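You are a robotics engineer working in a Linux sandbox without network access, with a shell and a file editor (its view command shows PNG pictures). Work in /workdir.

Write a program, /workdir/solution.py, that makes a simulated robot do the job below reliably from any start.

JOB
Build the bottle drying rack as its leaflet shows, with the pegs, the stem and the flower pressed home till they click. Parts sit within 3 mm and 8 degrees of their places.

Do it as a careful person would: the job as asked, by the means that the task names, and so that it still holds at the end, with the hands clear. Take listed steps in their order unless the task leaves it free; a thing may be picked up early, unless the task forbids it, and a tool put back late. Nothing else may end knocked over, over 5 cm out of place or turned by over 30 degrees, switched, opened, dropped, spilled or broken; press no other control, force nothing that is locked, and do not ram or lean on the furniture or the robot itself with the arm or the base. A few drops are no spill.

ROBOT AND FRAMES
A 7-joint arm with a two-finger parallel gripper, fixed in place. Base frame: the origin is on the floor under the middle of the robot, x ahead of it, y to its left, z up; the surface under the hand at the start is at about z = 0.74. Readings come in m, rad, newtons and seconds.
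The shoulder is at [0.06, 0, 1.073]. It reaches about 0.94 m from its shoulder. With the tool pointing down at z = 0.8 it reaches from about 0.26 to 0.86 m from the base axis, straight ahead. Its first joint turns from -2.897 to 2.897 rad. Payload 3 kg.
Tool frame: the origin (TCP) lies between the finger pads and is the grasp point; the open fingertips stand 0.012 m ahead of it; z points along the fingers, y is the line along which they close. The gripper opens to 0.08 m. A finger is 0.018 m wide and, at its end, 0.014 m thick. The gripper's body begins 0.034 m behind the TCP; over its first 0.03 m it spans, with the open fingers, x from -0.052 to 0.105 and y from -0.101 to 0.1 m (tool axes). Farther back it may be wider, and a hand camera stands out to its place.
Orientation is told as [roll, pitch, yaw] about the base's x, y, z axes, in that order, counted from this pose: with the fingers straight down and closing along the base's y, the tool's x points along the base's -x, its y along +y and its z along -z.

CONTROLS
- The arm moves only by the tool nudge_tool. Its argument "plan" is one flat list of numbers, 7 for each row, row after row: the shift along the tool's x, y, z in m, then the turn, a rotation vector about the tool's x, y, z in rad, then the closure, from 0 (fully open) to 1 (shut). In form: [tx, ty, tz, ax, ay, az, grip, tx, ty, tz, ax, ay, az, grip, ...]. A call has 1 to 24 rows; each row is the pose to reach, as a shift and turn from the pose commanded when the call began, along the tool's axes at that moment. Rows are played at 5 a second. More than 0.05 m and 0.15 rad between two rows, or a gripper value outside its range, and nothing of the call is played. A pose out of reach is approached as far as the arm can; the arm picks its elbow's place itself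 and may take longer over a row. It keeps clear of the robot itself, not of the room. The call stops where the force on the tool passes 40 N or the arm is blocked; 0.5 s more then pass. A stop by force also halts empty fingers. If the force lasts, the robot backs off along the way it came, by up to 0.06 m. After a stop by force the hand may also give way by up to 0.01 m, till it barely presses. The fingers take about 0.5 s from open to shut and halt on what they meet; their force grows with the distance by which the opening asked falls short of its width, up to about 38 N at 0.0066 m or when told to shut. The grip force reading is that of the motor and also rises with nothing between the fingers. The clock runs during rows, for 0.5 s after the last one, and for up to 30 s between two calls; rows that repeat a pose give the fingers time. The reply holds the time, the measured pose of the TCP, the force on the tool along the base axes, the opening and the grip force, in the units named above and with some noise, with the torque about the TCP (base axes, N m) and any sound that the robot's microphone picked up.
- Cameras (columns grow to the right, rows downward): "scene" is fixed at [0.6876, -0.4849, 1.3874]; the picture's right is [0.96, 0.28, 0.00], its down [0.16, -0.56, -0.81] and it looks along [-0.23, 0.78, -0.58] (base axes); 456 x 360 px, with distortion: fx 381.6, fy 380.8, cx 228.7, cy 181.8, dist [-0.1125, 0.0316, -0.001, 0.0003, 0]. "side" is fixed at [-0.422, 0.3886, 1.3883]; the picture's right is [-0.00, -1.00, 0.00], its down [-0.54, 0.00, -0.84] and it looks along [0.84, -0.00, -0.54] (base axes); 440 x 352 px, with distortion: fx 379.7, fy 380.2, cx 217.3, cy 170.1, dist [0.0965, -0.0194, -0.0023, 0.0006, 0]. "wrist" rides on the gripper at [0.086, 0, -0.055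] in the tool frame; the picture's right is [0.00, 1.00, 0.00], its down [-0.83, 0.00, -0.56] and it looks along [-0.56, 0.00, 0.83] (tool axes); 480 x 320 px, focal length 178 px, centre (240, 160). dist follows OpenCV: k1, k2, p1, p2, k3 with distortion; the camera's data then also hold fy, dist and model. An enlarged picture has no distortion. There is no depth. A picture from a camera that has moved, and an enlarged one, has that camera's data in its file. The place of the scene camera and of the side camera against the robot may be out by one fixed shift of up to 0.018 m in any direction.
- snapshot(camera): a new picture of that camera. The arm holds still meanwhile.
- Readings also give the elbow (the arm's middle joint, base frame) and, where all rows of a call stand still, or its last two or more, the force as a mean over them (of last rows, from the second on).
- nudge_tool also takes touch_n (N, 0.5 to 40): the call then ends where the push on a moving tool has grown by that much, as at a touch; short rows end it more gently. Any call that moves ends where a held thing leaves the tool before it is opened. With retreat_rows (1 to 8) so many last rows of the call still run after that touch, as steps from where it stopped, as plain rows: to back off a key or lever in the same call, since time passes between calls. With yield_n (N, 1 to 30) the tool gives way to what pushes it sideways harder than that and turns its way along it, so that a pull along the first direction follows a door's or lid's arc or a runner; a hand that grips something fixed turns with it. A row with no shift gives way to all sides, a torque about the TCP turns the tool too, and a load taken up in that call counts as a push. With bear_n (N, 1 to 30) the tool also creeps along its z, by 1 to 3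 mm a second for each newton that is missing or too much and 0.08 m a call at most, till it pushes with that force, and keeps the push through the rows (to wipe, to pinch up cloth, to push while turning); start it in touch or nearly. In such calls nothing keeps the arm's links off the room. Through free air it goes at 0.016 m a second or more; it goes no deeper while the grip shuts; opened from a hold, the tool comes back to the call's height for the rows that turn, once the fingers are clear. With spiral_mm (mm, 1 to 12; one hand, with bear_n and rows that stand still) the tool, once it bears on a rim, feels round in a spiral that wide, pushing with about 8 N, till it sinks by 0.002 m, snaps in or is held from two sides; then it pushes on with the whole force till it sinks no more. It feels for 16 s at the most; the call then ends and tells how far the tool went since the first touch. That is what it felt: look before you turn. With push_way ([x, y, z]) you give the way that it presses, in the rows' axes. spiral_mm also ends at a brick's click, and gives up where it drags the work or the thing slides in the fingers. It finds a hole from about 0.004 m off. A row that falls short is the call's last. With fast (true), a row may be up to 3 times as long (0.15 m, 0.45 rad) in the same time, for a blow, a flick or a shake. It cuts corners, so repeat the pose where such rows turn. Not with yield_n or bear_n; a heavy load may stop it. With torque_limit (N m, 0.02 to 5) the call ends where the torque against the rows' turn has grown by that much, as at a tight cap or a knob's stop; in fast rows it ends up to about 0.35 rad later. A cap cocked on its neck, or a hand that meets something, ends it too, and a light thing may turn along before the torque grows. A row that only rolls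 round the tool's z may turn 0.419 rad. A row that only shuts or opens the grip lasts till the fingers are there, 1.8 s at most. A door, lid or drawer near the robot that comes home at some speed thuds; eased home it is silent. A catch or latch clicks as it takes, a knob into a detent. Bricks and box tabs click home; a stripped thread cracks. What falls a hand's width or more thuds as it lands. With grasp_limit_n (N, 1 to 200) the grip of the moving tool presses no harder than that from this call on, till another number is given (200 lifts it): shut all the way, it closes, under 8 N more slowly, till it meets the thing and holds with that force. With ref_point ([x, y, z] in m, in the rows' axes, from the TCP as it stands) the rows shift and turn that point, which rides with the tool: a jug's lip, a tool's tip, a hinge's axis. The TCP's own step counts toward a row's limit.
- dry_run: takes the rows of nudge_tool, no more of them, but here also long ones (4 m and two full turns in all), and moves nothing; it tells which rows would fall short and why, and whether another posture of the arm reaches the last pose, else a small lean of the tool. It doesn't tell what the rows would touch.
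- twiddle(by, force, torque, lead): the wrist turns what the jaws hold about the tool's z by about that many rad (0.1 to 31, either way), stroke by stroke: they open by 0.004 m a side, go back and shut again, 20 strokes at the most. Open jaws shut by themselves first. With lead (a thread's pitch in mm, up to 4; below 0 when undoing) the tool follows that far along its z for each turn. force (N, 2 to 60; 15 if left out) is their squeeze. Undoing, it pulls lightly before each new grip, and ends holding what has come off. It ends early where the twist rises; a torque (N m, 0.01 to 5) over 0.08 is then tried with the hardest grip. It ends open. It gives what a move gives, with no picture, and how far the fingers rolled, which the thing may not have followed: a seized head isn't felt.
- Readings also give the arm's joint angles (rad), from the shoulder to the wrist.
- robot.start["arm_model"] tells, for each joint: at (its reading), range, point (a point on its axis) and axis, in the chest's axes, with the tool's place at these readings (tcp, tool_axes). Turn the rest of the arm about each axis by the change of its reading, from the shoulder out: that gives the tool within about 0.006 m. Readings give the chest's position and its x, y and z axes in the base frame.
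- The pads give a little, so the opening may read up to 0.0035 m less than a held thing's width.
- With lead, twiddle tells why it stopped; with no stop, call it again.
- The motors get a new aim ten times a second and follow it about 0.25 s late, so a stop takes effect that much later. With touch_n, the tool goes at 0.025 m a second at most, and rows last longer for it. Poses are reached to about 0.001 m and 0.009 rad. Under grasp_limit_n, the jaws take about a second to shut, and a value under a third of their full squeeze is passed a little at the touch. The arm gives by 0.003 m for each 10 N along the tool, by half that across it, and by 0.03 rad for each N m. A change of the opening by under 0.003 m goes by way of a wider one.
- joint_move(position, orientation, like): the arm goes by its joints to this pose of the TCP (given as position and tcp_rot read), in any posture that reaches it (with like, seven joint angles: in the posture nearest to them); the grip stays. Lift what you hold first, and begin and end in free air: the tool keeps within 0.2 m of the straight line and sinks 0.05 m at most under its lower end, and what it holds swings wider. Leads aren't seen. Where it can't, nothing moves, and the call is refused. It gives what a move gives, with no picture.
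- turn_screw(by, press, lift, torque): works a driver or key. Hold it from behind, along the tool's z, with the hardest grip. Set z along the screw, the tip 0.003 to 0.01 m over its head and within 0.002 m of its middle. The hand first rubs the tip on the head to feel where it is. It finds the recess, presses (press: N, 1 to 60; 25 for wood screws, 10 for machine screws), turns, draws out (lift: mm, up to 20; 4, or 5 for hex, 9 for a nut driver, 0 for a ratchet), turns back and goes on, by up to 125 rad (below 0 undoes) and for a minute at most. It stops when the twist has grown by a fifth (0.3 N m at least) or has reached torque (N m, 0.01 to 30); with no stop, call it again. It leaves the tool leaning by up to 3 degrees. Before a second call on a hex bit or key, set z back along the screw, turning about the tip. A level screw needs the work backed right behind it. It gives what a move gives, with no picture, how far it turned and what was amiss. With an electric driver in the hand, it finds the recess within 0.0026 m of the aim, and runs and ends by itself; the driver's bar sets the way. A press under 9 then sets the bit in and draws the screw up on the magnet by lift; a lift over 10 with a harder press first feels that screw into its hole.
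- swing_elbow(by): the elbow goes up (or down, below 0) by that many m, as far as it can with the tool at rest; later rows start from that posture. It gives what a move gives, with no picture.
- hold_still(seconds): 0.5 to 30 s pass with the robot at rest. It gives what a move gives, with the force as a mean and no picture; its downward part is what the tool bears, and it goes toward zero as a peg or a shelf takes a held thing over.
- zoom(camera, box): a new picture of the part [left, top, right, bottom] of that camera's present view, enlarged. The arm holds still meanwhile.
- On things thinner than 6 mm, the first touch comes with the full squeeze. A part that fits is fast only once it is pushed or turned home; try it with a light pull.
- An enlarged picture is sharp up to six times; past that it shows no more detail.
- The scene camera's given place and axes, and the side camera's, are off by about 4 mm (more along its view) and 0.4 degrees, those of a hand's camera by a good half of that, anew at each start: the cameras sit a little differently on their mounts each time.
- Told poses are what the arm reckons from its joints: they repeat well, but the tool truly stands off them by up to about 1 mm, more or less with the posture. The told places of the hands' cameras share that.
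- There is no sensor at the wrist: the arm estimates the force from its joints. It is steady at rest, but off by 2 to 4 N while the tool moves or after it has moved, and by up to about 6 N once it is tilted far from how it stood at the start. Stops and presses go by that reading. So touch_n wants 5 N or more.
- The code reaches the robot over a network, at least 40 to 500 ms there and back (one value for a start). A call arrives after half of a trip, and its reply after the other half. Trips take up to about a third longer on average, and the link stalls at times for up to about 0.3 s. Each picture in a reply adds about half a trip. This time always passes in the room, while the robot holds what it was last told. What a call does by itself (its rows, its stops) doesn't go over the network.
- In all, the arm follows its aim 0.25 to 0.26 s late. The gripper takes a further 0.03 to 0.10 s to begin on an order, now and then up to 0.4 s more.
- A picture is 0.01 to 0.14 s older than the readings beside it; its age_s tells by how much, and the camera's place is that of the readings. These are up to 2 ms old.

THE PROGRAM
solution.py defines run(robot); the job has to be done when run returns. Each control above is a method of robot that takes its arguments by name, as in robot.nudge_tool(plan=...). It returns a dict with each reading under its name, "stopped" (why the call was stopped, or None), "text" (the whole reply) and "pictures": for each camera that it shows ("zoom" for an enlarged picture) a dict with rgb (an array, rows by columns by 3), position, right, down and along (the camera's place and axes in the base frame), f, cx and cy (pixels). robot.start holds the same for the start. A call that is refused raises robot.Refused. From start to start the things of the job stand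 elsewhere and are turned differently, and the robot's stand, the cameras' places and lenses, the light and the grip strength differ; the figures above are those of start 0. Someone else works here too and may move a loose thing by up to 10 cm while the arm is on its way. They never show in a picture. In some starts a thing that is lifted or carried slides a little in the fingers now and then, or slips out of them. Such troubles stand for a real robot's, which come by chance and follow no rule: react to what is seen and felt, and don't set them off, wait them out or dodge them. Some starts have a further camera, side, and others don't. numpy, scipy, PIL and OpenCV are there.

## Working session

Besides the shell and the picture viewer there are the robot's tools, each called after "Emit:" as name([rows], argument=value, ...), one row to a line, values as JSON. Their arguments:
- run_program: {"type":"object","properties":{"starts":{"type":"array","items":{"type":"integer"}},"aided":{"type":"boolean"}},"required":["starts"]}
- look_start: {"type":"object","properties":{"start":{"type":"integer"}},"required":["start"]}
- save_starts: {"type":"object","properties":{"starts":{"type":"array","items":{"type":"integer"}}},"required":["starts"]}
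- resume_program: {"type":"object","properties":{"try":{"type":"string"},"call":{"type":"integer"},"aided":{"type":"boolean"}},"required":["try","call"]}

Start 0 reads:
t: 0.0
position: [0.3983, 0.2766, 1.0519]
tcp_rot: [0.0, 0.0, 0.002]
ft_force: [0.0, 0.0, 0.0]
wrist_torque: [0.0, 0.0, 0.0]
grip_width: 0.08
grip_force: 0.0
joint angles: [0.651, -0.309, 0.033, 2.457, 0.012, 0.995, 0.675]
elbow: [0.044, -0.009, 1.3991]
chest position: [-0.0, -0.0, 1.073]
chest axes: [[1.0, 0.0, 0.0], [0.0, 1.0, 0.0], [0.0, 0.0, 1.0]]
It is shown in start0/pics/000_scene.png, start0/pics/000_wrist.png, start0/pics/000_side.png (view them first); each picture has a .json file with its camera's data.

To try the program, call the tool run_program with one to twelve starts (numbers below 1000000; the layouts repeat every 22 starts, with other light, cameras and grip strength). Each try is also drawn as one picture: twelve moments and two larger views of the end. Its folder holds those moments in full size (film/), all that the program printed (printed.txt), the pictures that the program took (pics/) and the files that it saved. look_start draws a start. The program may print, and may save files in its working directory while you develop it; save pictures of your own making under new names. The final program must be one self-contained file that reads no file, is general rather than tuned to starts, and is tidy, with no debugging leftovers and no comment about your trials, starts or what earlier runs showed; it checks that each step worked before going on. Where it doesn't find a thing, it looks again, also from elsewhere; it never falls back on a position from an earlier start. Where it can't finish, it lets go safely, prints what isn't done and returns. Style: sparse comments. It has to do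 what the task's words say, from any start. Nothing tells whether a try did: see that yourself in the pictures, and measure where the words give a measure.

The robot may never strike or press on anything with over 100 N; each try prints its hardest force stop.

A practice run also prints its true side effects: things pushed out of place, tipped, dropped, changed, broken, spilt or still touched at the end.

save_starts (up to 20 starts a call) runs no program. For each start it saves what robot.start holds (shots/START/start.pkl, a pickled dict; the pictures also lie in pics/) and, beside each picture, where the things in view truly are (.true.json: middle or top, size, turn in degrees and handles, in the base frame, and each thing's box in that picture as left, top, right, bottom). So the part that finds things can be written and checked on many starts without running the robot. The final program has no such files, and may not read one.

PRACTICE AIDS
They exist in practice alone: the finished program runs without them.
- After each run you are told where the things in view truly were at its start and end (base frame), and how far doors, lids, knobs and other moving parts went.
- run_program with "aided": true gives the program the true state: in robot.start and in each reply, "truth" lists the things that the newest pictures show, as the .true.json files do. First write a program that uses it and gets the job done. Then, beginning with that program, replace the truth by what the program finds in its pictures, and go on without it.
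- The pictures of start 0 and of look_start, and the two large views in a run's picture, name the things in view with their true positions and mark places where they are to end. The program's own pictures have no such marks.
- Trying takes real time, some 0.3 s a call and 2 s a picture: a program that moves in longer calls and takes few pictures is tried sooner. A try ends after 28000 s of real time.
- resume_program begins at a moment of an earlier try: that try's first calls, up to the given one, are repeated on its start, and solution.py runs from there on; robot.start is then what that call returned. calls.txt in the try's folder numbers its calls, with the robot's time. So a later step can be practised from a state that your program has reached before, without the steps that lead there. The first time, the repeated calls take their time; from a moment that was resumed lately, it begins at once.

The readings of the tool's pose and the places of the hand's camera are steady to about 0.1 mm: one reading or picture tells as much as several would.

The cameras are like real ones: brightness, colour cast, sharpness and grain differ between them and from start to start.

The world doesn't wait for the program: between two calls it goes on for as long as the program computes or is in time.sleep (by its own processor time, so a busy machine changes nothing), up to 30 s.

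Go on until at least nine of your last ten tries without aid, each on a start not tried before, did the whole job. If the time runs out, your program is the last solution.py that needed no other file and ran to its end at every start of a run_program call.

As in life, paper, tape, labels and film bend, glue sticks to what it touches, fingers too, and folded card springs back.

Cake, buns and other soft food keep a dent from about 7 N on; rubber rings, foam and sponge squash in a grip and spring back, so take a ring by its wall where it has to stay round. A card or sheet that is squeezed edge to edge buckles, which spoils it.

```bash
cd /workdir; ls -laR . | head -50; cat start0/pics/*.json; nproc; free -g; python3 -c "import cv2, scipy, numpy, sys; print(cv2.__version__, scipy.__version__, numpy.__version__, sys.version)"
```

```text
.:
total 16
drwxr-xr-x  4 agent agent 4096 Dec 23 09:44 .
drwxr-xr-x 22 root  root  4096 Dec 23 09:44 ..
drwxr-xr-x  2 agent agent 4096 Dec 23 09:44 pics
drwxr-xr-x  3 agent agent 4096 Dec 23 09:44 start0

./pics:
total 8
drwxr-xr-x 2 agent agent 4096 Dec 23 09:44 .
drwxr-xr-x 4 agent agent 4096 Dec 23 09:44 ..

./start0:
total 12
drwxr-xr-x 3 agent agent 4096 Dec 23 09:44 .
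drwxr-xr-x 4 agent agent 4096 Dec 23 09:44 ..
drwxr-xr-x 2 agent agent 4096 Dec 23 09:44 pics

./start0/pics:
total 784
drwxr-xr-x 2 agent agent   4096 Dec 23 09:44 .
drwxr-xr-x 3 agent agent   4096 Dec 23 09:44 ..
-rw-r--r-- 1 agent agent    276 Jan  1  1970 000_scene.json
-rw-r--r-- 1 agent agent 258140 Jan  1  1970 000_scene.png
-rw-r--r-- 1 agent agent    275 Jan  1  1970 000_side.json
-rw-r--r-- 1 agent agent 246280 Jan  1  1970 000_side.png
-rw-r--r-- 1 agent agent    195 Jan  1  1970 000_wrist.json
-rw-r--r-- 1 agent agent 266467 Jan  1  1970 000_wrist.png
{"position": [0.6876, -0.4849, 1.3874], "right": [0.9594, 0.2819, 0.0], "down": [0.1647, -0.5606, -0.8116], "along": [-0.2288, 0.7787, -0.5842], "f": 381.6, "cx": 228.7, "cy": 181.8, "fy": 380.8, "dist": [-0.1125, 0.0316, -0.001, 0.0003, 0], "model": "radial", "age_s": 0.081}{"position": [-0.422, 0.3886, 1.3883], "right": [-0.0021, -1.0, 0.0], "down": [-0.5399, 0.0011, -0.8417], "along": [0.8417, -0.0018, -0.5399], "f": 379.7, "cx": 217.3, "cy": 170.1, "fy": 380.2, "dist": [0.0965, -0.0194, -0.0023, 0.0006, 0], "model": "radial", "age_s": 0.057}{"position": [0.3133, 0.2753, 1.1055], "right": [-0.0028, 1.0, 0.0015], "down": [0.8275, 0.0014, 0.5614], "along": [0.5614, 0.0028, -0.8275], "f": 177.7, "cx": 240.0, "cy": 160.0, "age_s": 0.031}2
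               total        used        free      shared  buff/cache   available
Mem:               3           0           3           0           0           3
Swap:              0           0           0
4.12.0 1.16.1 2.3.5 3.13.15 (main, Aug  5 2026, 12:25:43) [GCC 15.3.0]
```

View /workdir/start0/pics/000_scene.png

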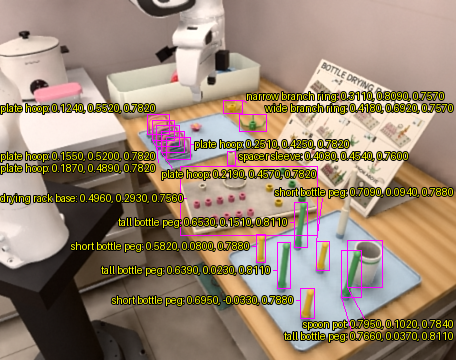

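View /workdir/start0/pics/000_wrist.png

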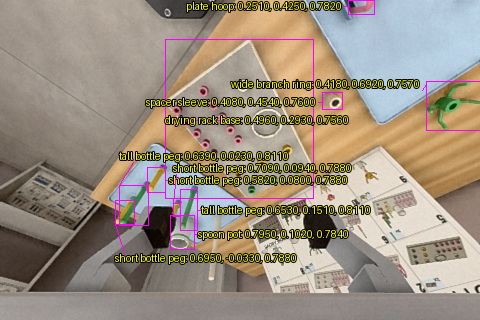

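View /workdir/start0/pics/000_side.png

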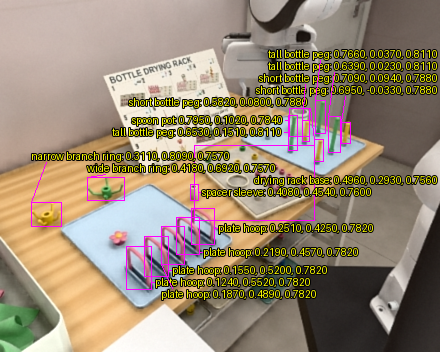

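Emit:
save_starts(starts=[0,1,2,3,4,5,6,7,8,9,10])

```text
shots/0: start.pkl, pics/000_scene.true.json, pics/000_wrist.true.json, pics/000_side.true.json
shots/1: start.pkl, pics/000_scene.true.json, pics/000_wrist.true.json, pics/000_side.true.json
shots/2: start.pkl, pics/000_scene.true.json, pics/000_wrist.true.json, pics/000_side.true.json
shots/3: start.pkl, pics/000_scene.true.json, pics/000_wrist.true.json, pics/000_side.true.json
shots/4: start.pkl, pics/000_scene.true.json, pics/000_wrist.true.json, pics/000_side.true.json
shots/5: start.pkl, pics/000_scene.true.json, pics/000_wrist.true.json, pics/000_side.true.json
shots/6: start.pkl, pics/000_scene.true.json, pics/000_wrist.true.json, pics/000_side.true.json
shots/7: start.pkl, pics/000_scene.true.json, pics/000_wrist.true.json, pics/000_side.true.json
shots/8: start.pkl, pics/000_scene.true.json, pics/000_wrist.true.json, pics/000_side.true.json
shots/9: start.pkl, pics/000_scene.true.json, pics/000_wrist.true.json, pics/000_side.true.json
shots/10: start.pkl, pics/000_scene.true.json, pics/000_wrist.true.json, pics/000_side.true.json
```

Emit:
save_starts(starts=[11,12,13,14,15,16,17,18,19,20,21])

```text
shots/11: start.pkl, pics/000_scene.true.json, pics/000_wrist.true.json, pics/000_side.true.json
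shots/12: start.pkl, pics/000_scene.true.json, pics/000_wrist.true.json, pics/000_side.true.json
shots/13: start.pkl, pics/000_scene.true.json, pics/000_wrist.true.json, pics/000_side.true.json
shots/14: start.pkl, pics/000_scene.true.json, pics/000_wrist.true.json, pics/000_side.true.json
shots/15: start.pkl, pics/000_scene.true.json, pics/000_wrist.true.json, pics/000_side.true.json
shots/16: start.pkl, pics/000_scene.true.json, pics/000_wrist.true.json, pics/000_side.true.json
shots/17: start.pkl, pics/000_scene.true.json, pics/000_wrist.true.json, pics/000_side.true.json
shots/18: start.pkl, pics/000_scene.true.json, pics/000_wrist.true.json, pics/000_side.true.json
shots/19: start.pkl, pics/000_scene.true.json, pics/000_wrist.true.json, pics/000_side.true.json
shots/20: start.pkl, pics/000_scene.true.json, pics/000_wrist.true.json, pics/000_side.true.json
shots/21: start.pkl, pics/000_scene.true.json, pics/000_wrist.true.json, pics/000_side.true.json
```

```bash
cd /workdir; ls -R shots/0; for c in scene wrist side; do cat shots/0/pics/000_$c.true.json; echo; done; python3 -c "
import pickle
d=pickle.load(open('shots/0/start.pkl','rb'))
for k,v in d.items():
    if k!='pictures': print(k,':',v)
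for k,v in d['pictures'].items(): print(k,{a:(b if a!='rgb' else b.shape) for a,b in v.items()})
"
```

```text
shots/0:
pics
start.pkl

shots/0/pics:
000_scene.json
000_scene.png
000_scene.true.json
000_side.json
000_side.png
000_side.true.json
000_wrist.json
000_wrist.png
000_wrist.true.json
{"time_s": 0.0, "things": [{"name": "drying rack base", "centre": [0.496, 0.293, 0.756], "size": [0.32, 0.2, 0.033], "yaw": 32.0, "tilt": 0, "foot_top_z": [0.74, 0.773], "box": [180, 166, 317, 235]}, {"name": "plate hoop", "centre": [0.124, 0.552, 0.782], "size": [0.008, 0.076, 0.077], "yaw": -45.0, "tilt": 3, "foot_top_z": [0.744, 0.821], "box": [147, 114, 169, 134]}, {"name": "plate hoop", "centre": [0.155, 0.52, 0.782], "size": [0.008, 0.076, 0.077], "yaw": -45.0, "tilt": 3, "foot_top_z": [0.744, 0.821], "box": [152, 120, 174, 140]}, {"name": "plate hoop", "centre": [0.187, 0.489, 0.782], "size": [0.008, 0.076, 0.077], "yaw": -45.0, "tilt": 3, "foot_top_z": [0.744, 0.821], "box": [156, 125, 179, 146]}, {"name": "plate hoop", "centre": [0.219, 0.457, 0.782], "size": [0.008, 0.076, 0.077], "yaw": -45.0, "tilt": 3, "foot_top_z": [0.744, 0.821], "box": [161, 131, 184, 152]}, {"name": "plate hoop", "centre": [0.251, 0.425, 0.782], "size": [0.008, 0.076, 0.077], "yaw": -45.0, "tilt": 3, "foot_top_z": [0.744, 0.821], "box": [166, 137, 190, 159]}, {"name": "wide branch ring", "centre": [0.418, 0.692, 0.757], "size": [0.07, 0.07, 0.033], "yaw": 147.0, "tilt": 0, "foot_top_z": [0.74, 0.773], "box": [239, 114, 266, 131]}, {"name": "narrow branch ring", "centre": [0.311, 0.809, 0.757], "size": [0.055, 0.055, 0.033], "yaw": -140.0, "tilt": 0, "foot_top_z": [0.74, 0.773], "box": [223, 100, 242, 113]}, {"name": "spacer sleeve", "centre": [0.408, 0.454, 0.76], "size": [0.021, 0.02, 0.04], "yaw":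 73.0, "tilt": 0, "foot_top_z": [0.74, 0.78], "box": [227, 151, 235, 165]}, {"name": "spoon pot", "centre": [0.795, 0.102, 0.784], "size": [0.054, 0.054, 0.08], "yaw": -21.0, "tilt": 0, "foot_top_z": [0.744, 0.824], "box": [347, 240, 382, 287]}, {"name": "short bottle peg", "centre": [0.582, 0.08, 0.788], "size": [0.019, 0.019, 0.084], "yaw": -45.0, "tilt": 0, "foot_top_z": [0.746, 0.83], "box": [256, 234, 265, 262]}, {"name": "short bottle peg", "centre": [0.695, -0.033, 0.788], "size": [0.019, 0.019, 0.084], "yaw": -45.0, "tilt": 0, "foot_top_z": [0.746, 0.83], "box": [300, 288, 314, 318]}, {"name": "short bottle peg", "centre": [0.709, 0.094, 0.788], "size": [0.019, 0.019, 0.084], "yaw": -45.0, "tilt": 0, "foot_top_z": [0.746, 0.83], "box": [316, 241, 329, 270]}, {"name": "tall bottle peg", "centre": [0.639, 0.023, 0.811], "size": [0.019, 0.019, 0.129], "yaw": -45.0, "tilt": 0, "foot_top_z": [0.746, 0.875], "box": [277, 242, 290, 288]}, {"name": "tall bottle peg", "centre": [0.653, 0.151, 0.811], "size": [0.019, 0.019, 0.129], "yaw": -45.0, "tilt": 0, "foot_top_z": [0.746, 0.875], "box": [294, 202, 307, 247]}, {"name": "tall bottle peg", "centre": [0.766, 0.037, 0.811], "size": [0.019, 0.019, 0.129], "yaw": -45.0, "tilt": 0, "foot_top_z": [0.746, 0.875], "box": [341, 250, 361, 297]}]}
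{"time_s": 0.0, "things": [{"name": "drying rack base", "centre": [0.496, 0.293, 0.756], "size": [0.32, 0.2, 0.033], "yaw": 32.0, "tilt": 0, "foot_top_z": [0.74, 0.773], "box": [165, 39, 313, 198]}, {"name": "plate hoop", "centre": [0.124, 0.552, 0.782], "size": [0.008, 0.076, 0.077], "yaw": -45.0, "tilt": 3, "foot_top_z": [0.744, 0.821]}, {"name": "plate hoop", "centre": [0.155, 0.52, 0.782], "size": [0.008, 0.076, 0.077], "yaw": -45.0, "tilt": 3, "foot_top_z": [0.744, 0.821]}, {"name": "plate hoop", "centre": [0.187, 0.489, 0.782], "size": [0.008, 0.076, 0.077], "yaw": -45.0, "tilt": 3, "foot_top_z": [0.744, 0.821]}, {"name": "plate hoop", "centre": [0.219, 0.457, 0.782], "size": [0.008, 0.076, 0.077], "yaw": -45.0, "tilt": 3, "foot_top_z": [0.744, 0.821]}, {"name": "plate hoop", "centre": [0.251, 0.425, 0.782], "size": [0.008, 0.076, 0.077], "yaw": -45.0, "tilt": 3, "foot_top_z": [0.744, 0.821], "box": [348, 0, 374, 14]}, {"name": "wide branch ring", "centre": [0.418, 0.692, 0.757], "size": [0.07, 0.07, 0.033], "yaw": 147.0, "tilt": 0, "foot_top_z": [0.74, 0.773], "box": [426, 81, 480, 130]}, {"name": "narrow branch ring", "centre": [0.311, 0.809, 0.757], "size": [0.055, 0.055, 0.033], "yaw": -140.0, "tilt": 0, "foot_top_z": [0.74, 0.773]}, {"name": "spacer sleeve", "centre": [0.408, 0.454, 0.76], "size": [0.021, 0.02, 0.04], "yaw": 73.0, "tilt": 0, "foot_top_z": [0.74, 0.78], "box": [322, 92, 342, 109]}, {"name": "spoon pot", "centre": [0.795, 0.102, 0.784], "size": [0.054, 0.054, 0.08], "yaw": -21.0, "tilt": 0, "foot_top_z": [0.744, 0.824], "box": [170, 215, 194, 249]}, {"name": "short bottle peg", "centre": [0.582, 0.08, 0.788], "size": [0.019, 0.019, 0.084], "yaw": -45.0, "tilt": 0, "foot_top_z": [0.746, 0.83], "box": [147, 167, 165, 192]}, {"name": "short bottle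 peg", "centre": [0.695, -0.033, 0.788], "size": [0.019, 0.019, 0.084], "yaw": -45.0, "tilt": 0, "foot_top_z": [0.746, 0.83], "box": [115, 200, 134, 224]}, {"name": "short bottle peg", "centre": [0.709, 0.094, 0.788], "size": [0.019, 0.019, 0.084], "yaw": -45.0, "tilt": 0, "foot_top_z": [0.746, 0.83], "box": [173, 203, 180, 216]}, {"name": "tall bottle peg", "centre": [0.639, 0.023, 0.811], "size": [0.019, 0.019, 0.129], "yaw": -45.0, "tilt": 0, "foot_top_z": [0.746, 0.875], "box": [119, 185, 148, 225]}, {"name": "tall bottle peg", "centre": [0.653, 0.151, 0.811], "size": [0.019, 0.019, 0.129], "yaw": -45.0, "tilt": 0, "foot_top_z": [0.746, 0.875], "box": [180, 189, 197, 230]}, {"name": "tall bottle peg", "centre": [0.766, 0.037, 0.811], "size": [0.019, 0.019, 0.129], "yaw": -45.0, "tilt": 0, "foot_top_z": [0.746, 0.875]}]}
{"time_s": 0.0, "things": [{"name": "drying rack base", "centre": [0.496, 0.293, 0.756], "size": [0.32, 0.2, 0.033], "yaw": 32.0, "tilt": 0, "foot_top_z": [0.74, 0.773], "box": [194, 145, 314, 220]}, {"name": "plate hoop", "centre": [0.124, 0.552, 0.782], "size": [0.008, 0.076, 0.077], "yaw": -45.0, "tilt": 3, "foot_top_z": [0.744, 0.821], "box": [126, 246, 151, 289]}, {"name": "plate hoop", "centre": [0.155, 0.52, 0.782], "size": [0.008, 0.076, 0.077], "yaw": -45.0, "tilt": 3, "foot_top_z": [0.744, 0.821], "box": [144, 236, 168, 276]}, {"name": "plate hoop", "centre": [0.187, 0.489, 0.782], "size": [0.008, 0.076, 0.077], "yaw": -45.0, "tilt": 3, "foot_top_z": [0.744, 0.821], "box": [161, 226, 184, 264]}, {"name": "plate hoop", "centre": [0.219, 0.457, 0.782], "size": [0.008, 0.076, 0.077], "yaw": -45.0, "tilt": 3, "foot_top_z": [0.744, 0.821], "box": [176, 217, 199, 254]}, {"name": "plate hoop", "centre": [0.251, 0.425, 0.782], "size": [0.008, 0.076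, 0.077], "yaw": -45.0, "tilt": 3, "foot_top_z": [0.744, 0.821], "box": [191, 208, 214, 244]}, {"name": "wide branch ring", "centre": [0.418, 0.692, 0.757], "size": [0.07, 0.07, 0.033], "yaw": 147.0, "tilt": 0, "foot_top_z": [0.74, 0.773], "box": [87, 177, 124, 200]}, {"name": "narrow branch ring", "centre": [0.311, 0.809, 0.757], "size": [0.055, 0.055, 0.033], "yaw": -140.0, "tilt": 0, "foot_top_z": [0.74, 0.773], "box": [31, 202, 61, 226]}, {"name": "spacer sleeve", "centre": [0.408, 0.454, 0.76], "size": [0.021, 0.02, 0.04], "yaw": 73.0, "tilt": 0, "foot_top_z": [0.74, 0.78], "box": [190, 184, 198, 200]}, {"name": "spoon pot", "centre": [0.795, 0.102, 0.784], "size": [0.054, 0.054, 0.08], "yaw": -21.0, "tilt": 0, "foot_top_z": [0.744, 0.824], "box": [289, 108, 309, 136]}, {"name": "short bottle peg", "centre": [0.582, 0.08, 0.788], "size": [0.019, 0.019, 0.084], "yaw": -45.0, "tilt": 0, "foot_top_z": [0.746, 0.83], "box": [314, 139, 323, 161]}, {"name": "short bottle peg", "centre": [0.695, -0.033, 0.788], "size": [0.019, 0.019, 0.084], "yaw": -45.0, "tilt": 0, "foot_top_z": [0.746, 0.83], "box": [341, 122, 350, 143]}, {"name": "short bottle peg", "centre": [0.709, 0.094, 0.788], "size": [0.019, 0.019, 0.084], "yaw": -45.0, "tilt": 0, "foot_top_z": [0.746, 0.83], "box": [302, 120, 309, 141]}, {"name": "tall bottle peg", "centre": [0.639, 0.023, 0.811], "size": [0.019, 0.019, 0.129], "yaw": -45.0, "tilt": 0, "foot_top_z": [0.746, 0.875], "box": [328, 116, 340, 152]}, {"name": "tall bottle peg", "centre": [0.653, 0.151, 0.811], "size": [0.019, 0.019, 0.129], "yaw": -45.0, "tilt": 0, "foot_top_z": [0.746, 0.875], "box": [288, 115, 297, 150]}, {"name": "tall bottle peg", "centre": [0.766, 0.037, 0.811], "size": [0.019, 0.019, 0.129], "yaw": -45.0, "tilt": 0, "foot_top_z":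 [0.746, 0.875], "box": [315, 100, 325, 133]}]}
stopped : None
text : t: 0.0
position: [0.3983, 0.2766, 1.0519]
tcp_rot: [0.0, 0.0, 0.002]
ft_force: [0.0, 0.0, 0.0]
wrist_torque: [0.0, 0.0, 0.0]
grip_width: 0.08
grip_force: 0.0
joint angles: [0.651, -0.309, 0.033, 2.457, 0.012, 0.995, 0.675]
elbow: [0.044, -0.009, 1.3991]
chest position: [-0.0, -0.0, 1.073]
chest axes: [[1.0, 0.0, 0.0], [0.0, 1.0, 0.0], [0.0, 0.0, 1.0]]
t : 0.0
position : [0.3983, 0.2766, 1.0519]
tcp_rot : [0.0, 0.0, 0.002]
ft_force : [0.0, 0.0, 0.0]
wrist_torque : [0.0, 0.0, 0.0]
grip_width : 0.08
grip_force : 0.0
joint angles : [0.651, -0.309, 0.033, 2.457, 0.012, 0.995, 0.675]
elbow : [0.044, -0.009, 1.3991]
chest position : [-0.0, -0.0, 1.073]
chest axes : [[1.0, 0.0, 0.0], [0.0, 1.0, 0.0], [0.0, 0.0, 1.0]]
arm_model : {'at': [0.65171, -0.30962, 0.03229, 2.45707, 0.01204, 0.99484, 0.67474], 'range': [[-2.86234, 2.86234], [-1.72788, 1.72788], [-2.86234, 2.86234], [0.10472, 3.03687], [-2.86234, 2.86234], [-0.57596, 3.12414], [-3.64774, 2.07694]], 'point': [[0.06, 0.0, 0.0], [0.06, 0.0, 0.0], [-0.0166, -0.0584, 0.301], [0.0443, -0.0087, 0.3261], [0.3298, 0.2217, 0.1859], [0.3298, 0.2217, 0.1859], [0.3984, 0.2767, 0.0788]], 'axis': [[0.0, 0.0, 1.0], [-0.6066, 0.795, 0.0], [-0.2423, -0.1849, 0.9524], [-0.6307, 0.7759, -0.0099], [0.6539, 0.5246, -0.5453], [-0.6257, 0.7801, 0.0002], [-0.0007, -0.0003, -1.0]], 'slides': [False, False, False, False, False, False, False], 'tcp': [0.3983, 0.2767, -0.0212], 'tool_axes': [[-1.0, -0.0012, 0.0007], [-0.0012, 1.0, -0.0003], [-0.0007, -0.0003, -1.0]]}
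scene {'position': array([ 0.6876, -0.4849,  1.3874]), 'right': array([0.9594, 0.2819, 0.    ]), 'down': array([ 0.1647, -0.5606, -0.8116]), 'along': array([-0.2288,  0.7787, -0.5842]), 'f': 381.6, 'cx': 228.7, 'cy': 181.8, 'fy': 380.8, 'dist': array([-0.1125,  0.0316, -0.001 ,  0.0003,  0.    ]), 'model': 'radial', 'age_s': 0.081, 'rgb': (360, 456, 3)}
wrist {'position': array([0.3133, 0.2753, 1.1055]), 'right': array([-0.0028,  1.    ,  0.0015]), 'down': array([0.8275, 0.0014, 0.5614]), 'along': array([ 0.5614,  0.0028, -0.8275]), 'f': 177.7, 'cx': 240.0, 'cy': 160.0, 'age_s': 0.031, 'rgb': (320, 480, 3)}
side {'position': array([-0.422 ,  0.3886,  1.3883]), 'right': array([-0.0021, -1.    ,  0.    ]), 'down': array([-0.5399,  0.0011, -0.8417]), 'along': array([ 0.8417, -0.0018, -0.5399]), 'f': 379.7, 'cx': 217.3, 'cy': 170.1, 'fy': 380.2, 'dist': array([ 0.0965, -0.0194, -0.0023,  0.0006,  0.    ]), 'model': 'radial', 'age_s': 0.057, 'rgb': (352, 440, 3)}
```

```bash
cd /workdir; mkdir -p v; cat > mont.py <<'E'
import sys, cv2, numpy as np
def mont(files, out, cols=3, scale=1.0, size=None, label=True):
    ims=[cv2.imread(f) if isinstance(f,str) else f for f in files]
    ims=[cv2.resize(i,None,fx=scale,fy=scale,interpolation=cv2.INTER_CUBIC) if scale!=1 else i for i in ims]
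    if size: ims=[cv2.resize(i,None,fx=size/i.shape[1],fy=size/i.shape[1],interpolation=cv2.INTER_AREA if size<i.shape[1] else cv2.INTER_CUBIC) for i in ims]
    h=max(i.shape[0] for i in ims); w=max(i.shape[1] for i in ims)
    rows=(len(ims)+cols-1)//cols
    M=np.zeros((rows*h,cols*w,3),np.uint8)
    for k,i in enumerate(ims):
        r,c=divmod(k,cols); M[r*h:r*h+i.shape[0],c*w:c*w+i.shape[1]]=i
        if label and isinstance(files[k],str): cv2.putText(M,'/'.join(files[k].split('/')[-3:]).replace('pics/','')[-28:],(c*w+3,r*h+12),0,0.4,(0,255,255),1)
    cv2.imwrite(out,M)
if __name__=='__main__':
    mont(sys.argv[4:],sys.argv[1],int(sys.argv[2]),size=int(sys.argv[3]) or None)
E
python3 mont.py v/a.png 2 912 shots/0/pics/000_{scene,side,wrist}.png
python3 mont.py v/b.png 4 0 shots/{1..12}/pics/000_scene.png
python3 mont.py v/c.png 4 0 shots/{1..12}/pics/000_wrist.png
```

```text
(no output)
```

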